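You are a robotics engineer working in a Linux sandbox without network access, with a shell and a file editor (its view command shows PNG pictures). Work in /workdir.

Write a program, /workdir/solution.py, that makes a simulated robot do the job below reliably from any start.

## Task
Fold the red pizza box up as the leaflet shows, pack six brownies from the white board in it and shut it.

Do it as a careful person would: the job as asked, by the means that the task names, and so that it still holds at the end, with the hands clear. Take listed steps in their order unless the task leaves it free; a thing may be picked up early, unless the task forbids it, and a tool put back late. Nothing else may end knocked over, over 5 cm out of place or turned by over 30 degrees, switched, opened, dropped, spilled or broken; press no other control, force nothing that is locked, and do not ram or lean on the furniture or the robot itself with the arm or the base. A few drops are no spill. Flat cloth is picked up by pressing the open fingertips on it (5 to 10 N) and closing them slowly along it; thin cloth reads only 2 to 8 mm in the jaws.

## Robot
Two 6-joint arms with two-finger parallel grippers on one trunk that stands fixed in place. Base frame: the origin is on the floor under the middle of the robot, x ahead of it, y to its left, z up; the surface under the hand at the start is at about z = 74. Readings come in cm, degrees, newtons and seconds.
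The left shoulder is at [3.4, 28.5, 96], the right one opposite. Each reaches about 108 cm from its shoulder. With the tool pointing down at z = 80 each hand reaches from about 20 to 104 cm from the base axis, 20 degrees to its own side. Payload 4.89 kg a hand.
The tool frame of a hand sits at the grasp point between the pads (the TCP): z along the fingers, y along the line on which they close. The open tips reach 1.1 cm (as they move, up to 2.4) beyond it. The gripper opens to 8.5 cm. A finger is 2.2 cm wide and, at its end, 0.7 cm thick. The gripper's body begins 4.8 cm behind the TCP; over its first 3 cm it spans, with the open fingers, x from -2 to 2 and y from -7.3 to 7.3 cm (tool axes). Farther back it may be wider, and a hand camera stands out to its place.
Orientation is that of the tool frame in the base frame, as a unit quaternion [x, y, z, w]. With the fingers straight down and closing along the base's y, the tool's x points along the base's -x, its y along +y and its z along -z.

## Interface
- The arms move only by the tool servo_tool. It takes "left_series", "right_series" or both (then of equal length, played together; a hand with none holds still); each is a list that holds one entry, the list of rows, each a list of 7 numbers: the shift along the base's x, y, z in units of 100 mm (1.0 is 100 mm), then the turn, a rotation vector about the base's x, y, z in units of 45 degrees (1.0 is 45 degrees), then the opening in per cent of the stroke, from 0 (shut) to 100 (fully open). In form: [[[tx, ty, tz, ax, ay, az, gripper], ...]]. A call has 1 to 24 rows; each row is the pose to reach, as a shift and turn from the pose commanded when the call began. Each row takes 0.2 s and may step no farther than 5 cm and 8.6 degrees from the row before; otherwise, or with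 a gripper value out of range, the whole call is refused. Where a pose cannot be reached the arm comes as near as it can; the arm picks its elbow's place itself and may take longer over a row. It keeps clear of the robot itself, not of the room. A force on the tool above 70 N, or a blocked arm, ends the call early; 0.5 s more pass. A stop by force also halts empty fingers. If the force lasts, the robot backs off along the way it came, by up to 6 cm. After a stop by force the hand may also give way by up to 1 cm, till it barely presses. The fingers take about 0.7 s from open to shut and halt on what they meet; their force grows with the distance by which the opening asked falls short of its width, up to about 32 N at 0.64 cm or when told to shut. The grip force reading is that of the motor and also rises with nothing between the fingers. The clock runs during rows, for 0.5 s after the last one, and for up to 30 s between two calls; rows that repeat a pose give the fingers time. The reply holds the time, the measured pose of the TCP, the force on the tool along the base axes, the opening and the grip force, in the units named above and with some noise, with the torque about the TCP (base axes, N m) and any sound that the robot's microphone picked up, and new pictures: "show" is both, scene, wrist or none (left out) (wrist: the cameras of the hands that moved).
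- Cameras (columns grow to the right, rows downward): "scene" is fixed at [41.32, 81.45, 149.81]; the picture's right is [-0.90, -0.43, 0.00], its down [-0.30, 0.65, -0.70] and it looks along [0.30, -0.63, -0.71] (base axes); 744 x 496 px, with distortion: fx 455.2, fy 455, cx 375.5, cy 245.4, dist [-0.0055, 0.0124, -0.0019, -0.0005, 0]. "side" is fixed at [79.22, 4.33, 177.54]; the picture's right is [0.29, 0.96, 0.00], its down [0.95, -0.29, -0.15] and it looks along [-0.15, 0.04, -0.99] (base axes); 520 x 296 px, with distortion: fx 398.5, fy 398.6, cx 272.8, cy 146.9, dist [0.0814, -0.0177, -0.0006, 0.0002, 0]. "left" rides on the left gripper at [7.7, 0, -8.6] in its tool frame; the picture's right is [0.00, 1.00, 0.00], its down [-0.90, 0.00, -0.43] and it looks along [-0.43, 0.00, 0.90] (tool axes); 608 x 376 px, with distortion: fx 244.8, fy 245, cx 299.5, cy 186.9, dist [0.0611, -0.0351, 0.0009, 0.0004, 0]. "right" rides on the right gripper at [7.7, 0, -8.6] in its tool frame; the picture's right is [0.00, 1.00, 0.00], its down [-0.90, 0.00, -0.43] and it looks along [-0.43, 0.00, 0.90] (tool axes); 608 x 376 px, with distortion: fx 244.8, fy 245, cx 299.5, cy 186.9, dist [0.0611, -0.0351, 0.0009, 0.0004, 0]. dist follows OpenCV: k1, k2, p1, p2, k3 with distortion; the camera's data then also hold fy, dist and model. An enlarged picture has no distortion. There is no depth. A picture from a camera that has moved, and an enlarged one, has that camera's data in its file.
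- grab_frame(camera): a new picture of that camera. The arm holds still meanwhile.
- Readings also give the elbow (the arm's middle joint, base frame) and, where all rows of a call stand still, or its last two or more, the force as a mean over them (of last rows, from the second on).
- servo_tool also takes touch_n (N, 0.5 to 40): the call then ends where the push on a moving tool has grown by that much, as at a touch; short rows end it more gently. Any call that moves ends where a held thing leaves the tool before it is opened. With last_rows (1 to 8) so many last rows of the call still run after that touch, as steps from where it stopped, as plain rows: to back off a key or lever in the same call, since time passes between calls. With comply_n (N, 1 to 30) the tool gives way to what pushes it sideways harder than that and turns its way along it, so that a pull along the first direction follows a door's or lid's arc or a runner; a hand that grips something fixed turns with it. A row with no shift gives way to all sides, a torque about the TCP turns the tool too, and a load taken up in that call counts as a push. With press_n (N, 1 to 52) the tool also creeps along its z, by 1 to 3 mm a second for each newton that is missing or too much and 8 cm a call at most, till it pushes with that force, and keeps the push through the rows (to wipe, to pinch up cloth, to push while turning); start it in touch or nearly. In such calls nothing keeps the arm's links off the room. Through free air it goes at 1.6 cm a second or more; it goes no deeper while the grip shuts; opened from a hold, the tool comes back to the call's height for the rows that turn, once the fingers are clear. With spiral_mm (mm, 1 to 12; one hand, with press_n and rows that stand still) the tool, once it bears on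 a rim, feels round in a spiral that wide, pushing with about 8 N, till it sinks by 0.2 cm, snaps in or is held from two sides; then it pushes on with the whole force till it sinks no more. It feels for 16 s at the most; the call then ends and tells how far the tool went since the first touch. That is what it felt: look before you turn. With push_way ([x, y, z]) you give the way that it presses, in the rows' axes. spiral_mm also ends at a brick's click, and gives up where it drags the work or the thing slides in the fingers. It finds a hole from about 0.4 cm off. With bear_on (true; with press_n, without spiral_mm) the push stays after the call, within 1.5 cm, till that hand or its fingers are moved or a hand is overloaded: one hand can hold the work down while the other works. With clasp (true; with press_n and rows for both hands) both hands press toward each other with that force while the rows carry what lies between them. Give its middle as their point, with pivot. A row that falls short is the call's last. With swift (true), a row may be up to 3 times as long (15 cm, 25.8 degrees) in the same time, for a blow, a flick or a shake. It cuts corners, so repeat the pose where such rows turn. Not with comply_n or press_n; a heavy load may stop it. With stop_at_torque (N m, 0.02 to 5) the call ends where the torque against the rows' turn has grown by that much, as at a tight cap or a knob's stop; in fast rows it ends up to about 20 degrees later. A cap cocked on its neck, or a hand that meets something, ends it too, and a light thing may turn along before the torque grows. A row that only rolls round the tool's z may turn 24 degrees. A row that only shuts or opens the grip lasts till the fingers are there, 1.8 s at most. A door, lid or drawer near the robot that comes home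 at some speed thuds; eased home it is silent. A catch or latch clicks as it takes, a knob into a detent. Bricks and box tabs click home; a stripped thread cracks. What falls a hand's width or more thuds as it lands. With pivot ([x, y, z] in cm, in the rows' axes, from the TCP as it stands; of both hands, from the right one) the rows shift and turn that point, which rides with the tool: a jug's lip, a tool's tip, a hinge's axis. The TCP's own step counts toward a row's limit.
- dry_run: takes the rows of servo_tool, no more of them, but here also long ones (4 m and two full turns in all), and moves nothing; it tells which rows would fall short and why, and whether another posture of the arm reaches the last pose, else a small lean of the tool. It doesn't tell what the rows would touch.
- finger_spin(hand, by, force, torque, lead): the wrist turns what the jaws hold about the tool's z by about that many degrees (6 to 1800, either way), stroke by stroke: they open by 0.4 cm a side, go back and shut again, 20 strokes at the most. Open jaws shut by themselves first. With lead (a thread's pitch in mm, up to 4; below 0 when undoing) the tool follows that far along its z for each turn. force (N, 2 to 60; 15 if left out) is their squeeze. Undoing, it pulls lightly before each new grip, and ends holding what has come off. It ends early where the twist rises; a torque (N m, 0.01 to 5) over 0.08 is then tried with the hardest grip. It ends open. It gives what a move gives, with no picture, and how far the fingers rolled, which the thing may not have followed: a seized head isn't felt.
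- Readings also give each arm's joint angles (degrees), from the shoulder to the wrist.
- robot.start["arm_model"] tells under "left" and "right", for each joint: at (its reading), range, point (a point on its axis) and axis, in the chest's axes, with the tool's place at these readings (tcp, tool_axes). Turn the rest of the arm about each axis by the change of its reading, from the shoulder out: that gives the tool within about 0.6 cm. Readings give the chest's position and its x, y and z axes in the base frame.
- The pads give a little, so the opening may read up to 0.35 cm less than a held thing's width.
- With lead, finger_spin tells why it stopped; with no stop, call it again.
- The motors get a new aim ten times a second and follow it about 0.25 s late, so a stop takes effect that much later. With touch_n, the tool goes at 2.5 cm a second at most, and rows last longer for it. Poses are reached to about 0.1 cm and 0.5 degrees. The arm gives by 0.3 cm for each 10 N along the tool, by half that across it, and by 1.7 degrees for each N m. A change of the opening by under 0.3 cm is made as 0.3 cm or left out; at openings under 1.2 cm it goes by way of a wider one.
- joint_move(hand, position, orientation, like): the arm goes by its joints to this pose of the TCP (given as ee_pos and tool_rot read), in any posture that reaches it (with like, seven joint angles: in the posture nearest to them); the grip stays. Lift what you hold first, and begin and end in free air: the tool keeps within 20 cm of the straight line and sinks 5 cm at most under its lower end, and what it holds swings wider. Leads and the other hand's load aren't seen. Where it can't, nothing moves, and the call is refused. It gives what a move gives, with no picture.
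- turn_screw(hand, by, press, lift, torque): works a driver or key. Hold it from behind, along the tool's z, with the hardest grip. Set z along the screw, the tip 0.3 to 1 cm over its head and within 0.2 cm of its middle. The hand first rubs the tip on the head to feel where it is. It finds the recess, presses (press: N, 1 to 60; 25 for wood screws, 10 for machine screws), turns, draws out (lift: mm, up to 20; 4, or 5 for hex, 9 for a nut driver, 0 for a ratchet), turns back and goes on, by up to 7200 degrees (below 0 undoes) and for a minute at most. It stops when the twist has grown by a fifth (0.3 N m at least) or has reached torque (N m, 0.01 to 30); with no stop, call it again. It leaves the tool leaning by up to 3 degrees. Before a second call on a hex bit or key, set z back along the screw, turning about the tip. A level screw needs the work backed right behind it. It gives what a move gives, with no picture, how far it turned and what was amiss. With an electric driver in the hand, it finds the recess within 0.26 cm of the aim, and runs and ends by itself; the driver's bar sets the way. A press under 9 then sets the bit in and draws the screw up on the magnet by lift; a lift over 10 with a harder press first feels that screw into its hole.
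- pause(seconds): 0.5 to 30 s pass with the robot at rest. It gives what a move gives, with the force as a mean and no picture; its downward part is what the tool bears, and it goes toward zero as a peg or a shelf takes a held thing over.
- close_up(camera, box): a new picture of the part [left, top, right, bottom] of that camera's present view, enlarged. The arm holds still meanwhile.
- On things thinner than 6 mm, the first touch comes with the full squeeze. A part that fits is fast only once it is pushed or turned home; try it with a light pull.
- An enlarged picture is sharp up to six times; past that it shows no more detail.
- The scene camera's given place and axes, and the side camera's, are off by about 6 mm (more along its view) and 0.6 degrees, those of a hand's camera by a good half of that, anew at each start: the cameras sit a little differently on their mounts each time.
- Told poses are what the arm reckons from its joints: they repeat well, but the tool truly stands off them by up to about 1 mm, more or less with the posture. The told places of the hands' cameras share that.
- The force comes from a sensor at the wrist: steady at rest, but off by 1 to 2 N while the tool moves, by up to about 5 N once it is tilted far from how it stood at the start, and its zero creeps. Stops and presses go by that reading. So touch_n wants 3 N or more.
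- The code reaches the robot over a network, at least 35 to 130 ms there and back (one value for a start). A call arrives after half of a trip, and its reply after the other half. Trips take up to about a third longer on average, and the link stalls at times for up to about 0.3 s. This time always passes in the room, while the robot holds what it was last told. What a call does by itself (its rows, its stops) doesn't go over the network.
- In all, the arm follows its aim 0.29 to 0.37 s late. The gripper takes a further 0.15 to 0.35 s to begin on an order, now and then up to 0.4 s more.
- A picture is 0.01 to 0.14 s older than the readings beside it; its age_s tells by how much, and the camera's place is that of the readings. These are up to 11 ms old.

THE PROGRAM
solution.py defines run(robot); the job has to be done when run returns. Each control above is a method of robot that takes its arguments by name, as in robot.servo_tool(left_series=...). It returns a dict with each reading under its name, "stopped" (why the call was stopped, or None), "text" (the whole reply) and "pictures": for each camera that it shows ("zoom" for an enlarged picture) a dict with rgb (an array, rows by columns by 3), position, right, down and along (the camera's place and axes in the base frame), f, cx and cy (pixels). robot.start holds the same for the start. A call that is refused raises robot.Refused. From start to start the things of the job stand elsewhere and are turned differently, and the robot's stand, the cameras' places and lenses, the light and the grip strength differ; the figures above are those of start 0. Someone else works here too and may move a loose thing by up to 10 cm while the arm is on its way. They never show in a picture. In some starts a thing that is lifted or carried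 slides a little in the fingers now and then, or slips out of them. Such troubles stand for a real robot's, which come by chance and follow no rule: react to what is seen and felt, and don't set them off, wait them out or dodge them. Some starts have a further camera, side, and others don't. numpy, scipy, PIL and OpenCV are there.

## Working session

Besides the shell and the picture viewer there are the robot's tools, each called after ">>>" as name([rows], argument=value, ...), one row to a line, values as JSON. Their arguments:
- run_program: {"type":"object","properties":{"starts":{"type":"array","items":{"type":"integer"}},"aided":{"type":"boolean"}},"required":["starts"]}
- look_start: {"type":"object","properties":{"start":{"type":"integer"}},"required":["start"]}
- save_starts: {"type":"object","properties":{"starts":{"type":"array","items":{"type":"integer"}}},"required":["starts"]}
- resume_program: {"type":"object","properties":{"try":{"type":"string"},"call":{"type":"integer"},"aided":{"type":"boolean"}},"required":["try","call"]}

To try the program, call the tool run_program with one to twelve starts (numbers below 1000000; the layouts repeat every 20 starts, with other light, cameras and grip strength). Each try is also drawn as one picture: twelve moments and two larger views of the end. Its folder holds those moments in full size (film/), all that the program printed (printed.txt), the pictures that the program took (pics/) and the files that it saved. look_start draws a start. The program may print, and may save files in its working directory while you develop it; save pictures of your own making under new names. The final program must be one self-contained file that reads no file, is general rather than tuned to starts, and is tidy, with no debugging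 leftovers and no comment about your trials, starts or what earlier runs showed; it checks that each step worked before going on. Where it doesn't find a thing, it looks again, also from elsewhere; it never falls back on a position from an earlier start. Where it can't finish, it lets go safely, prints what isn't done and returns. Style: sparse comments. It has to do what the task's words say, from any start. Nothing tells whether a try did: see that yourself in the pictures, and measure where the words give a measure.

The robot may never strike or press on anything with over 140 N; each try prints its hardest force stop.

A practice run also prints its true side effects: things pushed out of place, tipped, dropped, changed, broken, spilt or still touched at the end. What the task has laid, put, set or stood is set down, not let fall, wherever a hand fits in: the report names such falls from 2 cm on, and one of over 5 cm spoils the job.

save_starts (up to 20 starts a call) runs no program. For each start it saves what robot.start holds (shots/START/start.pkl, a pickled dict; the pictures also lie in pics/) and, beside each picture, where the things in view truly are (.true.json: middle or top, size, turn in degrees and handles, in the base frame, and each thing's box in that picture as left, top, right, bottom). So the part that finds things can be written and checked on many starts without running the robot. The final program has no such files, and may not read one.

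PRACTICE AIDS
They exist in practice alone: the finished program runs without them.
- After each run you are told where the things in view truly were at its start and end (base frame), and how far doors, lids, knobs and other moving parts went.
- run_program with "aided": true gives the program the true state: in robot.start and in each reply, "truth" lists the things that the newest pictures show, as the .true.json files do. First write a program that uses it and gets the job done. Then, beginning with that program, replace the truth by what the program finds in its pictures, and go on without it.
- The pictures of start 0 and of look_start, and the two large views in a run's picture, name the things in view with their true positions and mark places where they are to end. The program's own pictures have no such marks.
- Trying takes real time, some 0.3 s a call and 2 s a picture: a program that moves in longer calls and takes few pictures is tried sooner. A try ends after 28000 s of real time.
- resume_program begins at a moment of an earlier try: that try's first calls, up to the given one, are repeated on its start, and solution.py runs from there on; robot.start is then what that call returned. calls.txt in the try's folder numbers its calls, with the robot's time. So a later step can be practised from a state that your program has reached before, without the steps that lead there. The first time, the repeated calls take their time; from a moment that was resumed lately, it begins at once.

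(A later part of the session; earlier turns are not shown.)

```bash
cd /workdir && for s in 16 18 19 13 4 9 10 15 17 1 8 12; do echo "=== $s"; grep -E 'pinched r|bearing|pressed l|inner wall:|\] pinched' runs/044_start$s/log.txt | cut -c1-200 | head -n -2; done
```

```text
=== 16
181 pinched r tip=[ -0.03 -16.     2.62] F=[-0.7 -0.  -0.3] op=0.28 gf=34.8 oF=[-0.  3. 37.] 
212 pinched r tip=[-4.85 -9.65  3.05] F=[-0.6 -0.8 18.8] op=2.0 gf=31.9 oF=[-0. -0.  1.] 
215 pinched r tip=[-4.86 -9.9   2.56] F=[ 1.2 -4.2  8.3] op=0.92 gf=39.9 oF=[-0.  0.  1.] 
    [3] pinched: NFE=90 top=55 inner=123 front=91 FFE=90 NW=88 FW=88 NBE=91 ([46.3, 19.0, 74.2], 0.0, 0)
217 bearing r tip=[-4.86 -9.89  2.53] F=[ 0.7 -7.7 22.3] op=0.92 gf=40.0 oF=[-0.  0.  0.] 
=== 18
182 pinched r tip=[ -0.03 -15.93   2.6 ] F=[-2.2  0.7  0. ] op=0.32 gf=24.9 oF=[ 0.  3. 35.] 
  !! inner wall: stopped in row 7 (left hand): the force on the tool passed its limit at 73 N (the readings are from after the stop); the commanded pose is now the measured one
245 pinched r tip=[-4.95 -9.67  2.81] F=[-1.   1.3  9.3] op=2.28 gf=23.6 oF=[0. 1. 1.] 
248 pinched r tip=[-4.97 -9.86  2.32] F=[-0.9 -1.4  4.5] op=0.92 gf=27.2 oF=[-0.  1.  1.] 
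    [4] pinched: NFE=90 top=56 inner=123 front=91 FFE=90 NW=88 FW=88 NBE=90 ([47.5, 29.8, 74.2], -5.0, 0)
250 bearing r tip=[-4.96 -9.85  2.27] F=[-3.9 -7.9 26.5] op=0.92 gf=29.6 oF=[-0.  1.  0.] 
254 pressed l tip=[ 5.96 -9.72  6.47] F=[-0.5  0.3  0.9] op=0.0 gf=24.1 oF=[-3. -7. 26.] 
255 pressed l tip=[ 5.96 -9.72  6.47] F=[-0.2  0.4  0.7] op=0.0 gf=23.6 oF=[-4. -6. 26.] 
256 pressed l tip=[ 5.96 -9.72  6.47] F=[-0.4  0.5  0.7] op=0.0 gf=24.6 oF=[-4. -6. 26.] 
256 pressed l tip=[ 5.96 -9.72  6.47] F=[-0.7  0.5  0.6] op=0.0 gf=24.1 oF=[-4. -6. 26.] 
298 pinched r tip=[-5.01 -9.56  2.57] F=[-4.4  5.1  4.1] op=4.88 gf=26.7 oF=[-0.  3. 37.] 
300 pinched r tip=[-4.84 -9.74  2.57] F=[ 0.6 -1.8  5.8] op=4.84 gf=25.7 oF=[-0.  1.  0.] 
    [7] pinched: NFE=112 inner=107 top=7 front=86 FFE=110 NW=92 FW=92 FBE=91 ([50.1, 25.2, 74.1], -2.0, 0)
302 bearing r tip=[-4.79 -9.65  2.05] F=[-2.5 -1.5 19.2] op=4.76 gf=23.9 oF=[-0.  0.  0.] 
  !! inner wall: the two walls did not come together
340 pinched r tip=[-5.05 -9.39  2.62] F=[-3.7 10.3  4.8] op=4.88 gf=27.9 oF=[-3. -1. 47.] 
341 pinched r tip=[-4.89 -9.72  2.42] F=[0.9 0.8 3.2] op=4.72 gf=24.4 oF=[-0.  0.  0.] 
    [10] pinched: NFE=89 inner=112 top=12 FFE=91 front=78 NW=89 FW=90 NBE=89 ([50.0, 25.7, 74.1], -1.0, 0)
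344 bearing r tip=[-4.9  -9.82  0.55] F=[ 1.8 -3.9  9.5] op=1.44 gf=22.5 oF=[-0.  0.  1.] 
=== 19
200 pinched r tip=[ -0.05 -15.97   2.67] F=[-1.   0.9  0.4] op=0.29 gf=38.1 oF=[ 1.  4. 36.] 
229 pinched r tip=[-4.77 -9.76  3.19] F=[-1.6  1.  17.3] op=1.84 gf=26.3 oF=[1. 1. 1.] 
231 pinched r tip=[-4.78 -9.95  2.84] F=[-1.2 -3.6 13. ] op=1.09 gf=26.7 oF=[0. 0. 1.] 
    [3] pinched: NFE=90 top=50 inner=124 front=91 FFE=90 NW=87 FW=87 FBE=91 ([57.7, 22.7, 74.1], 0.0, 0)
233 bearing r tip=[-4.77 -9.93  2.75] F=[-3.7 -5.4 25.7] op=0.91 gf=36.8 oF=[0. 1. 1.] 
=== 13
225 pinched r tip=[ -0.01 -16.16   2.68] F=[-1.1 -3.8  0. ] op=0.28 gf=29.0 oF=[-0.  3. 36.] 
256 pinched r tip=[-4.91 -9.66  2.76] F=[-2.9 -1.4 15.7] op=2.27 gf=27.4 oF=[ 1. -1. -2.] 
257 pinched r tip=[-4.92 -9.87  2.34] F=[-0.4 -2.9  6.2] op=1.12 gf=24.1 oF=[ 0. -1. -0.] 
    [3] pinched: NFE=90 top=51 inner=124 front=91 FFE=90 NW=87 FW=87 NBE=90 ([48.1, 11.7, 74.2], 1.0, 0)
=== 4
184 pinched r tip=[  0.06 -15.99   2.69] F=[-2.3  3.6  0.3] op=0.28 gf=29.8 oF=[-2.  1. 35.] 
214 pinched r tip=[-4.85 -9.72  3.12] F=[-3.3  0.6 18.4] op=2.4 gf=26.6 oF=[-1.  0.  1.] 
217 pinched r tip=[-4.87 -9.99  2.58] F=[-1.4 -3.5  9.8] op=1.24 gf=17.9 oF=[-0.  0.  0.] 
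    [3] pinched: NFE=90 top=48 inner=124 front=90 FFE=90 NW=87 FW=87 FBE=91 ([63.4, 14.5, 74.2], 0.0, 0)
219 bearing r tip=[ -4.86 -10.01   2.41] F=[-3.  -7.9 24.5] op=0.92 gf=33.4 oF=[-0.  0.  0.] 
=== 9
192 pinched r tip=[  0.05 -16.02   2.72] F=[-0.3  2.4  0.3] op=0.29 gf=23.9 oF=[-1.  2. 35.] 
226 pinched r tip=[-4.98 -9.77  2.61] F=[ 1.  -2.4 10.2] op=1.63 gf=25.5 oF=[-1. -0. -1.] 
228 pinched r tip=[-5.01 -9.88  2.31] F=[-0.1 -1.3  4.2] op=0.92 gf=26.5 oF=[-0.  0. -0.] 
    [3] pinched: NFE=90 top=57 inner=122 front=91 FFE=90 NW=88 FW=88 FBE=93 ([48.2, 15.1, 74.2], 1.0, 0)
231 bearing r tip=[-5.01 -9.86  2.27] F=[-3.5 -4.6 23.9] op=0.92 gf=26.1 oF=[-0.  0. -0.] 
=== 10
194 pinched r tip=[  0.   -16.05   2.74] F=[ 0.9 -0.7  0.7] op=0.28 gf=28.4 oF=[-1.  4. 35.] 
226 pinched r tip=[-4.86 -9.69  3.07] F=[-1.   1.2 16.2] op=2.51 gf=23.1 oF=[-0.  1.  0.] 
228 pinched r tip=[-4.85 -9.9   2.58] F=[ 0.3 -3.4  8.8] op=1.27 gf=19.0 oF=[-0.  0.  1.] 
    [3] pinched: NFE=90 top=48 inner=124 front=90 FFE=90 NW=87 FW=87 FBE=91 ([52.9, 20.0, 74.1], 0.0, 0)
230 bearing r tip=[-4.85 -9.94  2.42] F=[-1.5 -6.8 23.8] op=0.93 gf=33.0 oF=[-0.  0.  1.] 
=== 15
216 pinched r tip=[ -0.03 -16.03   2.61] F=[1.9 1.  0.2] op=0.27 gf=24.1 oF=[-0.  4. 37.] 
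248 pinched r tip=[-4.86 -9.78  2.76] F=[-1.5 -1.  12.6] op=1.87 gf=27.0 oF=[-1.  0.  0.] 
250 pinched r tip=[-4.88 -9.93  2.4 ] F=[ 0.8 -1.1  3.8] op=0.95 gf=27.8 oF=[-1.  0. -0.] 
    [3] pinched: NFE=90 top=54 inner=124 front=91 FFE=90 NW=88 FW=88 NBE=91 ([52.9, 22.5, 74.2], 1.0, 0)
252 bearing r tip=[-4.9  -9.91  2.31] F=[-2.8 -6.1 23.6] op=0.92 gf=25.8 oF=[-1.  1.  0.] 
=== 17
181 pinched r tip=[  0.01 -16.16   2.74] F=[-1.4 -3.9 -1.4] op=0.27 gf=32.7 oF=[ 1.  3. 34.] 
211 pinched r tip=[-4.84 -9.6   3.16] F=[-2.9  2.8 19.7] op=2.65 gf=30.4 oF=[ 1. -2. -1.] 
213 pinched r tip=[-4.86 -9.87  2.54] F=[-1.5 -4.6  8.9] op=1.17 gf=24.4 oF=[ 1. -1. -0.] 
    [3] pinched: NFE=90 top=50 inner=124 front=91 FFE=90 NW=87 FW=87 NBE=90 ([52.4, 23.8, 74.2], 0.0, 0)
215 bearing r tip=[-4.85 -9.93  2.39] F=[-4.2 -7.8 24.7] op=0.94 gf=30.6 oF=[ 1. -1. -0.] 
=== 1
206 pinched r tip=[ -0.02 -16.02   2.75] F=[ 3.1 -3.3  0.2] op=0.29 gf=21.9 oF=[ 1.  4. 35.] 
238 pinched r tip=[-4.97 -9.64  2.76] F=[-2.4  0.9 15.2] op=2.89 gf=18.6 oF=[3. 1. 0.] 
240 pinched r tip=[-4.96 -9.94  2.25] F=[ 1.5 -2.9  5.7] op=1.27 gf=18.4 oF=[1. 1. 0.] 
    [3] pinched: NFE=90 top=49 inner=124 front=90 FFE=90 NW=87 FW=87 NBE=91 ([52.8, 26.7, 74.2], 1.0, 0)
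242 bearing r tip=[-4.94 -9.94  2.1 ] F=[-1.7 -8.6 25.7] op=0.92 gf=26.9 oF=[1. 1. 0.] 
=== 8
184 pinched r tip=[ -0.02 -16.16   2.68] F=[-1.8 -3.8  1.3] op=0.32 gf=27.7 oF=[-0.  3. 36.] 
215 pinched r tip=[-4.85 -9.77  2.88] F=[-1.7 -1.1 14.8] op=1.96 gf=27.0 oF=[-0. -1.  0.] 
217 pinched r tip=[-4.87 -9.88  2.48] F=[-0.5 -3.3  7.8] op=0.96 gf=26.3 oF=[-1. -1.  1.] 
    [3] pinched: NFE=90 top=56 inner=123 front=91 FFE=90 NW=88 FW=88 NBE=91 ([48.4, 23.7, 74.2], 0.0, 0)
219 bearing r tip=[-4.88 -9.86  2.44] F=[-3.6 -5.7 24. ] op=0.92 gf=32.1 oF=[-1. -1.  1.] 
=== 12
175 pinched r tip=[ -0.04 -16.03   2.65] F=[0.7 1.6 0.7] op=0.28 gf=24.9 oF=[-1.  3. 35.] 
206 pinched r tip=[-4.88 -9.83  2.78] F=[-1.2 -0.9 14.4] op=2.08 gf=21.9 oF=[ 0. -0.  1.] 
209 pinched r tip=[-4.9  -9.93  2.44] F=[-0.  -1.7  5.2] op=1.08 gf=23.3 oF=[0. 0. 1.] 
    [3] pinched: NFE=90 top=52 inner=124 front=91 FFE=90 NW=87 FW=87 FBE=91 ([57.9, 14.6, 74.2], 1.0, 0)
210 bearing r tip=[-4.88 -9.95  2.22] F=[-3.1 -6.4 22.8] op=0.92 gf=18.2 oF=[0. 0. 1.] 
```

```bash
cd /workdir && for s in 16 18 19 13 4 9 10 15 17 1 8 12; do echo "=== $s"; grep -A7 -E 'bearing' runs/044_start$s/log.txt | cut -c1-200 | tail -8; done
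```

```text
=== 16
217 bearing r tip=[-4.86 -9.89  2.53] F=[ 0.7 -7.7 22.3] op=0.92 gf=40.0 oF=[-0.  0.  0.] 
221 pressed l tip=[ 5.99 -9.65  5.16] F=[-10.2   4.3  46.8] op=0.0 gf=29.8 oF=[ 0. -6. 23.]  heard: click, click
234 look#25 r [46.27  9.87] 0.1 q=104/112=0.93 d=0.05 err=[-0.03 -0.03] 0.1 top=92/82 inner=87/96
238 look#26 l [46.24 10.1 ] 0.2 q=143/203=0.70 d=0.06 err=[-0.06  0.2 ] 0.2 
242 bear r tip=[-0.14 17.81  0.74] F=[-0.8  5.7 44. ] op=3.16 gf=5.8 oF=[ 0. -0.  0.] 
242 look#27 l [46.21 10.09] 0.1 q=153/203=0.75 d=0.06 err=[-0.19  0.19] 0.1 
246 card l tip=[-8.38 23.95  0.31] F=[0.1 0.2 0.7] op=0.0 gf=30.5 oF=[-1.  5. 46.] stopped in row 6 (left hand): the force on the tool changed 
  !! near wing: stopped in row 11 (left hand): the force on the tool passed its limit at 70 N (the readings are from after the stop); the commanded pose is now the measured one
=== 18
344 bearing r tip=[-4.9  -9.82  0.55] F=[ 1.8 -3.9  9.5] op=1.44 gf=22.5 oF=[-0.  0.  1.] 
348 pressed l tip=[ 6.03 -9.65  5.14] F=[-10.5   2.7  48. ] op=0.0 gf=20.0 oF=[ 0. -8. 25.]  heard: click, click
    SHORT right 356.8 [-0.1  -0.35 -0.56] [41.02  9.41 83.24]
361 look#34 r [46.96 19.26] -0.0 q=106/112=0.95 d=0.05 err=[-0.04 -0.04] -0.0 top=92/84 inner=87/95
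366 look#35 l [46.99 19.21] -0.0 q=140/203=0.69 d=0.06 err=[-0.01 -0.09] -0.0 
371 bear r tip=[-0.09 17.95  0.75] F=[-0.7  5.1 43.6] op=3.2 gf=7.7 oF=[-1.  0.  0.] 
371 look#36 l [47.   19.22] -0.1 q=155/203=0.76 d=0.06 err=[-0.1  -0.08] -0.1 
376 card l tip=[-8.26 24.03  0.29] F=[0.4 1.2 1.6] op=0.0 gf=23.8 oF=[-1.  5. 45.] stopped in row 6 (left hand): the force on the tool changed 
=== 19
233 bearing r tip=[-4.77 -9.93  2.75] F=[-3.7 -5.4 25.7] op=0.91 gf=36.8 oF=[0. 1. 1.] 
237 pressed l tip=[ 5.99 -9.6   4.99] F=[-10.8   3.5  48. ] op=0.0 gf=34.0 oF=[ 0. -4. 24.]  heard: click, click
    SHORT right 247.2 [-0.07 -0.15 -0.55] [52.19  3.59 83.23]
252 look#30 r [57.67 13.36] -0.3 q=110/116=0.95 d=0.05 err=[ 0.07 -0.04] -0.3 
255 look#31 l [57.64 13.32] -0.3 q=132/204=0.65 d=0.07 err=[ 0.04 -0.08] -0.3 
260 bear r tip=[-0.02 18.07  0.77] F=[-2.   7.1 44.4] op=3.12 gf=5.5 oF=[ 1. -1.  1.] 
260 look#32 l [57.66 13.35] -0.2 q=145/204=0.71 d=0.06 err=[ 0.06 -0.05] -0.2 
265 card l tip=[-8.35 24.01  0.29] F=[ 0.  -0.9  2.5] op=0.0 gf=35.1 oF=[-2.  7. 44.] stopped in row 5 (left hand): the force on the tool changed 
=== 13
259 bearing r tip=[-4.87 -9.92  2.19] F=[-4.3 -7.2 24.7] op=0.92 gf=30.0 oF=[ 0. -1. -1.] 
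263 pressed l tip=[ 5.9  -9.64  4.99] F=[-13.1   7.9  51.5] op=0.0 gf=23.9 oF=[  0. -10.  24.]  heard: click, click
275 look#27 r [48.03  2.33] 0.6 q=111/118=0.94 d=0.05 err=[0.13 0.03] 0.6 
279 look#28 l [48.    2.22] 0.4 q=149/173=0.86 d=0.06 err=[ 0.1  -0.08] 0.4 
284 bear r tip=[-0.08 17.81  0.74] F=[-1.8  3.3 44.7] op=3.16 gf=8.5 oF=[ 0. -0.  0.] 
284 look#29 l [47.99  2.22] 0.4 q=167/185=0.90 d=0.06 err=[ 0.09 -0.08] 0.4 
289 card l tip=[-8.4  23.99  0.31] F=[-0.  -0.1  0.1] op=0.0 gf=24.5 oF=[-1.  3. 45.] stopped in row 6 (left hand): the force on the tool changed 
291 table l tip=[-13.87  23.97  -0.12] F=[-7.9 -0.3  3.2] op=0.0 gf=24.9 oF=[-1.  3. 44.] 
=== 4
219 bearing r tip=[ -4.86 -10.01   2.41] F=[-3.  -7.9 24.5] op=0.92 gf=33.4 oF=[-0.  0.  0.] 
223 pressed l tip=[ 5.97 -9.59  4.9 ] F=[-16.    6.6  50.4] op=0.0 gf=24.4 oF=[-1. -8. 25.]  heard: click, click
    SHORT right 233.3 [-0.19 -0.22 -0.48] [57.75 -4.57 83.24]
237 look#25 r [63.26  5.19] 0.4 q=114/120=0.95 d=0.05 err=[ 0.16 -0.11] 0.4 
241 look#26 l [63.19  5.18] 0.3 q=146/162=0.90 d=0.06 err=[ 0.09 -0.12] 0.3 
246 bear r tip=[-0.13 17.97  0.73] F=[-5.5  3.4 44.8] op=2.88 gf=6.3 oF=[-0.  0. -0.] 
246 look#27 l [63.22  5.19] 0.3 q=160/162=0.99 d=0.05 err=[ 0.12 -0.11] 0.3 
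251 card l tip=[-8.32 24.07  0.29] F=[-0.5 -0.1  1.4] op=0.0 gf=28.1 oF=[-6.  3. 45.] stopped in row 6 (left hand): the force on the tool changed 
=== 9
231 bearing r tip=[-5.01 -9.86  2.27] F=[-3.5 -4.6 23.9] op=0.92 gf=26.1 oF=[-0.  0. -0.] 
235 pressed l tip=[ 5.94 -9.62  5.  ] F=[-13.5   7.1  50.6] op=0.0 gf=18.7 oF=[-0. -8. 23.]  heard: click, click
248 look#25 r [48.18  5.64] 0.6 q=104/113=0.92 d=0.05 err=[-0.02 -0.06] 0.6 
252 look#26 l [48.16  5.39] 0.4 q=160/203=0.79 d=0.06 err=[-0.04 -0.31] 0.4 
257 bear r tip=[-0.02 17.85  0.69] F=[-2.4  3.3 44.4] op=3.19 gf=5.7 oF=[-0.  0. -1.] 
257 look#27 l [48.14  5.42] 0.3 q=176/203=0.87 d=0.05 err=[-0.06 -0.28] 0.3 
262 card l tip=[-8.4  24.04  0.31] F=[-0.2  0.3 -0.8] op=0.0 gf=21.2 oF=[-2.  3. 46.] stopped in row 6 (left hand): the force on the tool changed 
265 table l tip=[-13.78  23.95  -0.1 ] F=[-3.8  0.5 -0.1] op=0.0 gf=21.0 oF=[-2.  3. 46.] 
=== 10
230 bearing r tip=[-4.85 -9.94  2.42] F=[-1.5 -6.8 23.8] op=0.93 gf=33.0 oF=[-0.  0.  1.] 
234 pressed l tip=[ 6.   -9.63  5.02] F=[-13.3   5.9  49.5] op=0.0 gf=22.7 oF=[ 0. -7. 23.]  heard: click, click
248 look#27 r [52.76 10.75] 0.6 q=108/114=0.95 d=0.05 err=[ 0.06 -0.05] -0.4 
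252 look#28 l [52.64 10.81] 0.5 q=138/203=0.68 d=0.06 err=[-0.06  0.01] -0.5 
257 bear r tip=[-0.11 17.84  0.72] F=[-1.9  5.5 45.1] op=3.19 gf=6.6 oF=[ 0. -1. -0.] 
257 look#29 l [52.6  10.79] 0.5 q=150/203=0.74 d=0.06 err=[-0.1  -0.01] -0.5 
262 card l tip=[-8.26 24.02  0.3 ] F=[ 0.2 -0.2  0.1] op=0.0 gf=24.8 oF=[ 0.  6. 45.] stopped in row 6 (left hand): the force on the tool changed 
265 table l tip=[-13.77  24.    -0.09] F=[ 0.1 -0.4 -0.2] op=0.0 gf=25.1 oF=[-2.  6. 45.] 
=== 15
252 bearing r tip=[-4.9  -9.91  2.31] F=[-2.8 -6.1 23.6] op=0.92 gf=25.8 oF=[-1.  1.  0.] 
256 pressed l tip=[ 5.96 -9.6   4.97] F=[-14.9   5.1  51.4] op=0.0 gf=19.0 oF=[-1. -6. 25.]  heard: click, click
269 look#27 r [52.84 13.21] 0.5 q=107/113=0.95 d=0.05 err=[0.14 0.01] 0.5 
273 look#28 l [52.8  13.27] 0.4 q=140/204=0.69 d=0.06 err=[0.1  0.07] 0.4 
278 bear r tip=[-0.07 17.82  0.75] F=[ 0.4  7.9 44.3] op=3.23 gf=5.5 oF=[0. 0. 0.] 
278 look#29 l [52.79 13.3 ] 0.3 q=152/205=0.74 d=0.06 err=[ 0.09 -0.  ] 0.3 
282 card l tip=[-8.32 23.96  0.32] F=[-0.3 -0.1 -0.3] op=0.0 gf=21.8 oF=[ 0.  7. 43.] stopped in row 6 (left hand): the force on the tool changed 
285 table l tip=[-13.8   24.05  -0.09] F=[-6.3  0.6  1.9] op=0.0 gf=21.5 oF=[-0.  8. 44.] 
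=== 17
215 bearing r tip=[-4.85 -9.93  2.39] F=[-4.2 -7.8 24.7] op=0.94 gf=30.6 oF=[ 1. -1. -0.] 
219 pressed l tip=[ 6.01 -9.59  5.04] F=[-13.1   3.9  49.9] op=0.0 gf=27.9 oF=[-1. -7. 24.]  heard: click, click
    SHORT right 229.7 [-0.13 -0.11 -0.46] [47.21  4.6  83.23]
234 look#27 r [52.54 14.54] 0.4 q=112/118=0.95 d=0.05 err=[0.04 0.04] 0.4 
237 look#28 l [52.66 14.51] 0.4 q=148/171=0.87 d=0.06 err=[0.16 0.01] 0.4 
242 bear r tip=[-0.1  17.96  0.84] F=[-2.   4.5 44.4] op=3.12 gf=6.8 oF=[ 1. -1.  0.] 
242 look#29 l [52.68 14.55] 0.4 q=169/187=0.90 d=0.05 err=[0.08 0.05] 0.4 
246 card l tip=[-8.39 24.    0.31] F=[ 1.2 -1.1  2.6] op=0.0 gf=27.7 oF=[-2.  4. 44.] stopped in row 6 (left hand): the force on the tool changed 
=== 1
242 bearing r tip=[-4.94 -9.94  2.1 ] F=[-1.7 -8.6 25.7] op=0.92 gf=26.9 oF=[1. 1. 0.] 
246 pressed l tip=[ 5.93 -9.64  4.92] F=[-13.9   5.4  52. ] op=0.0 gf=17.0 oF=[ 1. -8. 24.]  heard: click, click
260 look#26 r [52.9  17.32] 0.6 q=112/118=0.95 d=0.05 err=[-0.   -0.08] -0.4 
263 look#27 l [52.87 17.3 ] 0.5 q=139/203=0.68 d=0.06 err=[-0.03 -0.1 ] -0.5 
269 bear r tip=[-0.08 17.99  0.75] F=[-0.9  1.5 43.8] op=3.2 gf=7.6 oF=[-0. -0.  0.] 
269 look#28 l [52.88 17.29] 0.5 q=151/204=0.74 d=0.05 err=[-0.02 -0.11] -0.5 
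274 card l tip=[-8.3  23.98  0.27] F=[0.5 0.3 2.2] op=0.0 gf=21.7 oF=[-1.  1. 46.] stopped in row 5 (left hand): the force on the tool changed 
277 table l tip=[-13.77  23.98  -0.17] F=[-2.8 -1.2  0.7] op=0.0 gf=21.7 oF=[-1.  1. 46.] 
=== 8
219 bearing r tip=[-4.88 -9.86  2.44] F=[-3.6 -5.7 24. ] op=0.92 gf=32.1 oF=[-1. -1.  1.] 
223 pressed l tip=[ 5.98 -9.58  4.95] F=[-13.3   4.   50.4] op=0.0 gf=22.9 oF=[ 2. -6. 24.]  heard: click, click
    SHORT right 238.8 [-0.04 -0.17 -0.44] [46.25  6.48 93.06]
239 look#25 r [48.35 14.65] 0.3 q=113/119=0.95 d=0.05 err=[-0.05  0.05] 0.3 
242 look#26 l [48.32 14.57] 0.2 q=156/203=0.77 d=0.06 err=[-0.08 -0.03] 0.2 
248 bear r tip=[-0.03 17.98  0.78] F=[-2.5  4.9 44.4] op=3.2 gf=5.5 oF=[-0. -1. -1.] 
248 look#27 l [48.37 14.59] 0.2 q=176/203=0.87 d=0.05 err=[-0.03 -0.01] 0.2 
252 card l tip=[-8.39 24.02  0.31] F=[-0.3 -1.1  0.4] op=0.0 gf=26.4 oF=[-3.  4. 45.] stopped in row 6 (left hand): the force on the tool changed 
=== 12
210 bearing r tip=[-4.88 -9.95  2.22] F=[-3.1 -6.4 22.8] op=0.92 gf=18.2 oF=[0. 0. 1.] 
214 pressed l tip=[ 5.95 -9.6   4.96] F=[-15.4   6.3  51.3] op=0.0 gf=20.1 oF=[-1. -6. 23.]  heard: click, click
228 look#25 r [58.05  5.26] 0.4 q=113/118=0.96 d=0.05 err=[ 0.15 -0.04] 0.4 
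231 look#26 l [58.02  5.31] 0.3 q=139/203=0.68 d=0.06 err=[0.12 0.01] 0.3 
236 bear r tip=[-0.14 17.84  0.75] F=[-3.5  4.1 45.2] op=3.16 gf=7.3 oF=[ 0. -1.  0.] 
236 look#27 l [58.02  5.32] 0.3 q=151/203=0.74 d=0.06 err=[0.12 0.02] 0.3 
240 card l tip=[-8.39 24.07  0.31] F=[ 0.2 -0.3  0.3] op=0.0 gf=24.0 oF=[-3.  4. 45.] stopped in row 5 (left hand): the force on the tool changed 
243 table l tip=[-13.83  23.93  -0.17] F=[-3.6  0.1 -0.1] op=0.0 gf=23.6 oF=[-3.  4. 45.] 
```

```bash
cd /workdir && awk '/front up/{f=1} f' runs/044_start18/log.txt | head -60 | cut -c1-220; ls runs/044_start18/*.jpg
```

```text
185 front up r tip=[-0.03 -9.64  7.36] F=[ 0.4 -4.2 -3.7] op=0.28 gf=25.2 oF=[-1.  3. 35.] 
189 look#24 r [46.28 28.53] 0.2 q=116/136=0.85 d=0.08 err=[-0.12  0.03] 0.2 front=44/46
196 roll r tip=[-3.39 -7.8   6.83] F=[-0.5 -0.2 11. ] op=0.0 gf=20.6 oF=[-1.  3. 34.] 
202 taken l tip=[ 5.11 -6.37  6.67] F=[-0.9  4.  16.5] op=0.0 gf=20.1 oF=[ 1. -0.  0.] 
    [1] taken: inner=71 top=9 NFE=103 front=93 FFE=103 FW=76 NW=76 FBE=91 ([46.7, 27.8, 74.1], -1.0, 0)
  !! inner wall: stopped in row 7 (left hand): the force on the tool passed its limit at 73 N (the readings are from after the stop); the commanded pose is now the measured one
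212 look#25 r [47.41 29.84] -5.5 q=116/157=0.74 d=0.08 err=[-0.09 -0.06] -0.5 front=51/53 top=12/3 inner=36/44
216 look#26 r [47.4  29.84] -5.4 q=150/166=0.90 d=0.07 err=[-0.1  -0.06] -0.4 top=12/3 inner=36/44
221 bear l tip=[-0.09  6.48  0.59] F=[ 1.8 -5.9 29.7] op=3.2 gf=5.5 oF=[ 0.  1. -1.] 
221 look#27 r [47.42 29.86] -5.4 q=148/166=0.89 d=0.07 err=[-0.08 -0.04] -0.4 top=12/3 inner=36/44
229 roll r tip=[-3.47 -7.66  6.96] F=[-0.8  1.6 12. ] op=0.0 gf=20.4 oF=[ 2. -5. 29.] 
234 taken l tip=[ 5.11 -6.3   6.89] F=[-3.5  5.  22.9] op=0.0 gf=20.0 oF=[ 1. -0.  0.] 
    [2] taken: inner=80 top=4 NFE=90 front=86 FFE=90 FW=76 NW=76 FBE=91 ([47.5, 29.7, 74.1], -5.0, 0)
240 roll l tip=[ 5.12 -8.02  3.35] F=[ 0.5  7.5 12.6] op=0.0 gf=20.8 oF=[-1. -3. -0.] 
    [3] roll: NFE=90 inner=108 FFE=90 front=89 top=15 FW=82 NW=82 FBE=91 ([48.3, 28.5, 74.1], -13.0, 0)
245 pinched r tip=[-4.95 -9.67  2.81] F=[-1.   1.3  9.3] op=2.28 gf=23.6 oF=[0. 1. 1.] 
    SHORT left 248.1 [-0.02 -0.    1.03] [52.54 20.3  82.86]
248 pinched r tip=[-4.97 -9.86  2.32] F=[-0.9 -1.4  4.5] op=0.92 gf=27.2 oF=[-0.  1.  1.] 
    [4] pinched: NFE=90 top=56 inner=123 front=91 FFE=90 NW=88 FW=88 NBE=90 ([47.5, 29.8, 74.2], -5.0, 0)
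250 bearing r tip=[-4.96 -9.85  2.27] F=[-3.9 -7.9 26.5] op=0.92 gf=29.6 oF=[-0.  1.  0.] 
    SHORT left 252.8 [-0.03 -0.07  0.7 ] [52.52 20.3  82.09]
254 pressed l tip=[ 5.96 -9.72  6.47] F=[-0.5  0.3  0.9] op=0.0 gf=24.1 oF=[-3. -7. 26.] 
255 pressed l tip=[ 5.96 -9.72  6.47] F=[-0.2  0.4  0.7] op=0.0 gf=23.6 oF=[-4. -6. 26.] 
256 pressed l tip=[ 5.96 -9.72  6.47] F=[-0.4  0.5  0.7] op=0.0 gf=24.6 oF=[-4. -6. 26.] 
256 pressed l tip=[ 5.96 -9.72  6.47] F=[-0.7  0.5  0.6] op=0.0 gf=24.1 oF=[-4. -6. 26.] 
266 look#28 r [49.36 26.91] 0.1 q=86/112=0.77 d=0.09 err=[-0.14 -0.09] 0.1 front=56/nan top=16/33 inner=84/70
269 look#29 r [49.43 26.95] 0.1 q=81/100=0.81 d=0.10 err=[-0.07 -0.05] 0.1 top=17/33 inner=85/70
275 bear l tip=[-0.01  6.54  0.59] F=[ 0.6 -5.2 28.8] op=3.16 gf=4.6 oF=[ 0.  1. -1.] 
275 look#30 r [49.45 26.95] 0.0 q=82/100=0.82 d=0.11 err=[-0.05 -0.05] 0.0 top=18/33 inner=85/70
281 roll r tip=[-3.6  -6.93  5.78] F=[-4.   3.7 22.3] op=0.0 gf=19.9 oF=[ 1. -5. 31.] 
288 taken l tip=[ 5.14 -7.02  4.67] F=[-6.1 13.3 33.5] op=0.0 gf=19.7 oF=[1. 0. 0.] 
    [5] taken: inner=80 top=26 FFE=129 NFE=129 front=91 FW=92 NW=92 FBE=91 ([49.6, 25.9, 74.1], 0.0, 0)
294 roll l tip=[ 5.31 -7.55  4.54] F=[-3.1 18.6 44.3] op=0.0 gf=20.3 oF=[ 0. -9.  3.] 
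    [6] roll: NFE=122 FFE=122 inner=91 front=90 top=18 NW=92 FW=92 FBE=91 ([50.0, 25.7, 74.1], -2.0, 0)
298 pinched r tip=[-5.01 -9.56  2.57] F=[-4.4  5.1  4.1] op=4.88 gf=26.7 oF=[-0.  3. 37.] 
300 pinched r tip=[-4.84 -9.74  2.57] F=[ 0.6 -1.8  5.8] op=4.84 gf=25.7 oF=[-0.  1.  0.] 
    [7] pinched: NFE=112 inner=107 top=7 front=86 FFE=110 NW=92 FW=92 FBE=91 ([50.1, 25.2, 74.1], -2.0, 0)
302 bearing r tip=[-4.79 -9.65  2.05] F=[-2.5 -1.5 19.2] op=4.76 gf=23.9 oF=[-0.  0.  0.] 
  !! inner wall: the two walls did not come together
309 look#31 r [49.48 26.42] -1.4 q=90/103=0.87 d=0.10 err=[-0.02  0.02] -0.4 front=53/53 top=15/20 inner=75/71
312 look#32 r [49.47 26.38] -1.3 q=86/101=0.85 d=0.10 err=[-0.03 -0.02] -0.3 
317 bear l tip=[-0.12  6.56  0.56] F=[ 1.  -3.2 29.4] op=3.2 gf=5.2 oF=[ 0.  1. -1.] 
317 look#33 r [49.5  26.37] -1.3 q=86/101=0.85 d=0.10 err=[-0.   -0.03] -0.3 
323 roll r tip=[-3.56 -6.87  5.89] F=[-1.7  4.7 25. ] op=0.0 gf=20.7 oF=[ 1. -3. 28.] 
329 taken l tip=[ 5.22 -6.93  5.11] F=[-5.  14.4 44.7] op=0.0 gf=19.9 oF=[ 1. -0.  0.] 
    [8] taken: inner=75 top=26 FFE=130 NFE=127 front=92 FW=88 NW=88 FBE=91 ([49.7, 25.6, 74.1], -1.0, 0)
335 roll l tip=[ 5.31 -7.41  4.72] F=[-5.9 22.7 49.7] op=0.0 gf=19.8 oF=[ 2. -4.  0.] 
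    [9] roll: NFE=124 FFE=126 inner=91 front=91 top=17 NW=92 FW=92 FBE=91 ([49.9, 25.4, 74.1], -2.0, 0)
340 pinched r tip=[-5.05 -9.39  2.62] F=[-3.7 10.3  4.8] op=4.88 gf=27.9 oF=[-3. -1. 47.] 
341 pinched r tip=[-4.89 -9.72  2.42] F=[0.9 0.8 3.2] op=4.72 gf=24.4 oF=[-0.  0.  0.] 
    [10] pinched: NFE=89 inner=112 top=12 FFE=91 front=78 NW=89 FW=90 NBE=89 ([50.0, 25.7, 74.1], -1.0, 0)
344 bearing r tip=[-4.9  -9.82  0.55] F=[ 1.8 -3.9  9.5] op=1.44 gf=22.5 oF=[-0.  0.  1.] 
348 pressed l tip=[ 6.03 -9.65  5.14] F=[-10.5   2.7  48. ] op=0.0 gf=20.0 oF=[ 0. -8. 25.]  heard: click, click
    SHORT right 356.8 [-0.1  -0.35 -0.56] [41.02  9.41 83.24]
361 look#34 r [46.96 19.26] -0.0 q=106/112=0.95 d=0.05 err=[-0.04 -0.04] -0.0 top=92/84 inner=87/95
366 look#35 l [46.99 19.21] -0.0 q=140/203=0.69 d=0.06 err=[-0.01 -0.09] -0.0 
371 bear r tip=[-0.09 17.95  0.75] F=[-0.7  5.1 43.6] op=3.2 gf=7.7 oF=[-1.  0.  0.] 
371 look#36 l [47.   19.22] -0.1 q=155/203=0.76 d=0.06 err=[-0.1  -0.08] -0.1 
376 card l tip=[-8.26 24.03  0.29] F=[0.4 1.2 1.6] op=0.0 gf=23.8 oF=[-1.  5. 45.] stopped in row 6 (left hand): the force on the tool changed 
  !! near wing: stopped in row 11 (left hand): the force on the tool passed its limit at 70 N (the readings are from after the stop); the commanded pose is now the measured one
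runs/044_start18/s01_taken.jpg
runs/044_start18/s02_taken.jpg
runs/044_start18/s03_roll.jpg
runs/044_start18/s04_pinched.jpg
runs/044_start18/s05_taken.jpg
runs/044_start18/s06_roll.jpg
runs/044_start18/s07_pinched.jpg
runs/044_start18/s08_taken.jpg
runs/044_start18/s09_roll.jpg
runs/044_start18/s10_pinched.jpg
runs/044_start18/s11_cradled.jpg
runs/044_start18/s12_squeezed.jpg
runs/044_start18/s13_carried.jpg
runs/044_start18/s14_over.jpg
runs/044_start18/s15_pressed.jpg
runs/044_start18/s16_end.jpg
```

```bash
cd /workdir && for s in 16 18; do echo "=== $s"; grep -B3 -A22 '!! near wing' runs/044_start$s/log.txt | cut -c1-200; done; echo; grep -B12 -A14 '!! near wall' runs/044_start1/log.txt | cut -c1-200
```

```text
=== 16
242 bear r tip=[-0.14 17.81  0.74] F=[-0.8  5.7 44. ] op=3.16 gf=5.8 oF=[ 0. -0.  0.] 
242 look#27 l [46.21 10.09] 0.1 q=153/203=0.75 d=0.06 err=[-0.19  0.19] 0.1 
246 card l tip=[-8.38 23.95  0.31] F=[0.1 0.2 0.7] op=0.0 gf=30.5 oF=[-1.  5. 46.] stopped in row 6 (left hand): the force on the tool changed 
  !! near wing: stopped in row 11 (left hand): the force on the tool passed its limit at 70 N (the readings are from after the stop); the commanded pose is now the measured one
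252 look#28 l [46.25 10.07] 0.0 q=154/193=0.80 d=0.06 err=[-0.15  0.17] 0.0 NWg=4/0
257 bear r tip=[-0.2  17.84  0.78] F=[-1.7  5.7 42.9] op=3.16 gf=6.3 oF=[0. 0. 0.] 
260 card l tip=[-8.45 23.96  0.32] F=[0.  0.4 0.4] op=0.0 gf=30.8 oF=[-2.  5. 45.] stopped in row 6 (left hand): the force on the tool changed 
263 table l tip=[-13.77  24.01   0.01] F=[-4.5  0.6  5.6] op=0.0 gf=30.6 oF=[-2.  5. 45.] 
265 edge l tip=[-13.66  24.     0.02] F=[-17.5   0.   12. ] op=0.0 gf=30.5 oF=[-1.  6. 44.] 
268 risen l tip=[-12.79  24.03   1.76] F=[-15.9   2.6   0.6] op=0.0 gf=31.2 oF=[ 2.  3. 45.] 
    felt -0.7 -2
275 peak l tip=[-8.7  23.96  2.68] F=[-6.   0.6 -1.1] op=0.0 gf=30.8 oF=[ 2.  3. 45.] 
279 look#29 l [46.29  9.89] -0.8 q=138/175=0.79 d=0.06 err=[-0.11  0.19] 0.2 NWg=58/58
283 card l tip=[ 8.31 23.99  0.34] F=[-0.2 -0.   0.6] op=0.0 gf=32.6 oF=[ 2.  3. 44.] stopped in row 6 (left hand): the force on the tool changed 
286 table l tip=[13.84 24.01  0.02] F=[3.7 0.1 4. ] op=0.0 gf=32.2 oF=[ 1.  3. 45.] 
288 edge l tip=[13.62 24.01  0.04] F=[16.7  1.   1. ] op=0.0 gf=32.1 oF=[-0.  2. 46.] 
290 risen l tip=[12.66 24.11  2.08] F=[17.   1.4  3.3] op=0.0 gf=31.9 oF=[-3.  0. 46.] 
    felt -0.51 15
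297 peak l tip=[ 8.76 24.01  2.61] F=[ 6.3 -0.  -0.7] op=0.0 gf=32.1 oF=[-2. -0. 46.] 
301 look#30 l [46.32  9.94] -0.2 q=132/174=0.76 d=0.06 err=[-0.08  0.24] -0.2 FWg=58/58
307 card l tip=[ 0.07 33.38  0.3 ] F=[0.9 0.4 1.2] op=0.0 gf=31.6 oF=[-2.  0. 46.] stopped in row 6 (left hand): the force on the tool changed 
310 table l tip=[-0.05 38.83  0.03] F=[0.3 3.1 4.7] op=0.0 gf=31.7 oF=[-2.  0. 46.] 
312 edge l tip=[-0.01 38.53  0.01] F=[-1.  16.2  3.6] op=0.0 gf=32.0 oF=[-2. -0. 46.] 
314 risen l tip=[ 0.03 37.62  2.11] F=[-0.9 15.8  5.7] op=0.0 gf=32.3 oF=[-2. -2. 47.] 
    felt -0.64 15
322 peak l tip=[ 0.09 31.59  0.64] F=[-0.6  0.9  6.7] op=0.0 gf=32.0 oF=[-2. -1. 45.] 
=== 18
371 bear r tip=[-0.09 17.95  0.75] F=[-0.7  5.1 43.6] op=3.2 gf=7.7 oF=[-1.  0.  0.] 
371 look#36 l [47.   19.22] -0.1 q=155/203=0.76 d=0.06 err=[-0.1  -0.08] -0.1 
376 card l tip=[-8.26 24.03  0.29] F=[0.4 1.2 1.6] op=0.0 gf=23.8 oF=[-1.  5. 45.] stopped in row 6 (left hand): the force on the tool changed 
  !! near wing: stopped in row 11 (left hand): the force on the tool passed its limit at 70 N (the readings are from after the stop); the commanded pose is now the measured one
382 look#37 l [47.02 19.3 ] -0.1 q=155/193=0.80 d=0.06 err=[-0.08 -0.1 ] -0.1 NWg=5/1
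387 bear r tip=[-0.14 17.89  0.81] F=[-3.   4.7 44.6] op=3.16 gf=5.8 oF=[-1.  0. -0.] 
391 card l tip=[-8.36 23.95  0.3 ] F=[-0.4  0.8  0.1] op=0.0 gf=23.9 oF=[-3.  4. 45.] stopped in row 6 (left hand): the force on the tool changed 
394 table l tip=[-13.84  23.99   0.  ] F=[-6.7  0.4  8.2] op=0.0 gf=23.9 oF=[-3.  5. 44.] 
395 edge l tip=[-13.75  23.99   0.  ] F=[-17.    0.8  11. ] op=0.0 gf=23.8 oF=[-2.  5. 44.] 
398 risen l tip=[-12.95  23.96   1.75] F=[-17.3   2.4   0.8] op=0.0 gf=24.4 oF=[ 2.  4. 44.] 
    felt -0.55 -3
405 peak l tip=[-8.94 23.98  2.7 ] F=[-6.4  1.2 -1.3] op=0.0 gf=24.4 oF=[ 1.  3. 43.] 
409 look#38 l [47.12 19.16] -0.7 q=137/171=0.80 d=0.06 err=[-0.08 -0.04] -0.7 NWg=57/58
414 card l tip=[ 8.36 24.06  0.29] F=[0.2 1.  1.3] op=0.0 gf=22.1 oF=[ 1.  3. 44.] stopped in row 6 (left hand): the force on the tool changed 
417 table l tip=[13.72 24.01  0.01] F=[3.1 1.  3.5] op=0.0 gf=21.8 oF=[ 0.  4. 44.] 
418 edge l tip=[13.54 24.01  0.02] F=[15.9  0.2  0.6] op=0.0 gf=21.9 oF=[-1.  3. 44.] 
420 edge l tip=[13.42 24.06  0.03] F=[17.9  1.8  0.5] op=0.0 gf=21.7 oF=[-3.  2. 45.] 
423 risen l tip=[12.51 24.12  2.06] F=[16.   4.4  3.6] op=0.0 gf=22.2 oF=[-4.  1. 44.] 
    felt -0.68 15
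429 peak l tip=[ 8.55 24.02  2.66] F=[ 4.5 -0.3 -0.8] op=0.0 gf=22.1 oF=[-4.  1. 44.] 
434 look#39 l [47.18 19.17] 0.2 q=135/173=0.78 d=0.06 err=[-0.02 -0.03] 0.2 FWg=59/58
440 card l tip=[ 0.06 33.35  0.3 ] F=[0.2 1.1 1.9] op=0.0 gf=23.8 oF=[-4.  1. 44.] stopped in row 6 (left hand): the force on the tool changed 
443 table l tip=[-0.01 38.88  0.  ] F=[-1.8  4.4  3.8] op=0.0 gf=24.3 oF=[-3.  1. 44.] 
444 edge l tip=[-0.04 38.71  0.02] F=[-2.2 17.   2.4] op=0.0 gf=24.2 oF=[-4.  1. 44.] 
447 risen l tip=[ 0.03 37.85  2.08] F=[-0.9 16.7  6. ] op=0.0 gf=23.8 oF=[-4. -2. 44.] 
    felt -0.43 15

11 look#7 l [56.66 30.65] -3.1 q=163/196=0.83 d=0.06 err=[0.16 0.25] -0.1 
11 look#7 l [56.53 30.41] -3.2 q=1251/1320=0.95 d=0.04 err=[0.03 0.01] -0.2 
    rise 690.71 34.69
    edge 40.0
16 look#9 l [56.53 30.35] -3.2 q=137/162=0.85 d=0.07 err=[ 0.03 -0.05] -0.2 
22 bear r tip=[-0.07 -3.51  0.72] F=[-1.5  3.8 41.1] op=3.28 gf=6.5 oF=[0. 0. 0.] 
22 look#10 l [56.53 30.31] -3.2 q=126/162=0.78 d=0.07 err=[ 0.03 -0.09] -0.2 
25 look#11 l [56.59 30.37] -3.2 q=182/239=0.76 d=0.05 err=[ 0.09 -0.03] -0.2 
    hidden 0
30 card l tip=[-8.71  1.08  0.29] F=[ 0.4 -0.2  1.4] op=0.0 gf=20.1 oF=[-2.  3. 41.] stopped in row 5 (left hand): the force on the tool changed 
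32 table l tip=[-15.08   0.93   0.  ] F=[-5.5 -1.   8.1] op=0.0 gf=20.0 oF=[-1.  4. 41.] 
34 edge l tip=[-14.98   0.95  -0.01] F=[-15.3   1.1  10.6] op=0.0 gf=19.4 oF=[-1.  3. 40.] 
  !! near wall: stopped in row 10 (right hand): the force on the tool passed its limit at 70 N (the readings are from after the stop); the commanded pose is now the measured one
40 look#12 l [56.93 30.19] -3.9 q=153/189=0.81 d=0.07 err=[ 0.03 -0.11] 0.1 NW=1/0
45 bear r tip=[-0.22 -3.44  0.79] F=[-1.2  3.4 40.6] op=3.12 gf=5.5 oF=[ 0. -0.  0.] 
50 card l tip=[-8.73  1.08  0.3 ] F=[-0.2 -0.1  0.5] op=0.0 gf=21.6 oF=[-1.  3. 42.] stopped in row 5 (left hand): the force on the tool changed 
53 table l tip=[-15.04   0.94   0.  ] F=[-5.9 -1.5  6.8] op=0.0 gf=21.1 oF=[-1.  3. 42.] 
54 edge l tip=[-14.94   0.93  -0.02] F=[-15.8   0.5   9.7] op=0.0 gf=21.7 oF=[-0.  3. 42.] 
58 risen l tip=[-13.85   0.95   2.12] F=[-16.5   2.4   1. ] op=0.0 gf=21.9 oF=[ 4.  2. 41.] 
    felt -0.69 15
65 peak l tip=[-7.39  1.01  2.81] F=[-4.8 -0.2  0.1] op=0.0 gf=21.6 oF=[ 3.  2. 41.] 
74 look#13 l [57.32 30.03] -4.4 q=109/141=0.77 d=0.09 err=[ 0.02 -0.07] -0.4 NW=76/76
80 wall held l tip=[-10.08   4.     2.38] F=[ 0.3 -0.4 -0.7] op=0.29 gf=21.7 oF=[ 2.  1. 42.] 
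89 look#14 l [52.94 26.83] 0.0 q=128/150=0.85 d=0.08 err=[ 0.04 -0.07] 0.0 
91 look#15 l [52.97 26.82] 0.1 q=137/151=0.91 d=0.07 err=[ 0.07 -0.08] 0.1 
96 bear r tip=[-0.06 -3.5   0.77] F=[-1.4  3.7 41.6] op=3.08 gf=4.8 oF=[-0. -0.  0.] 
96 look#16 l [52.96 26.85] 0.1 q=124/150=0.83 d=0.08 err=[ 0.06 -0.05] 0.1 
```

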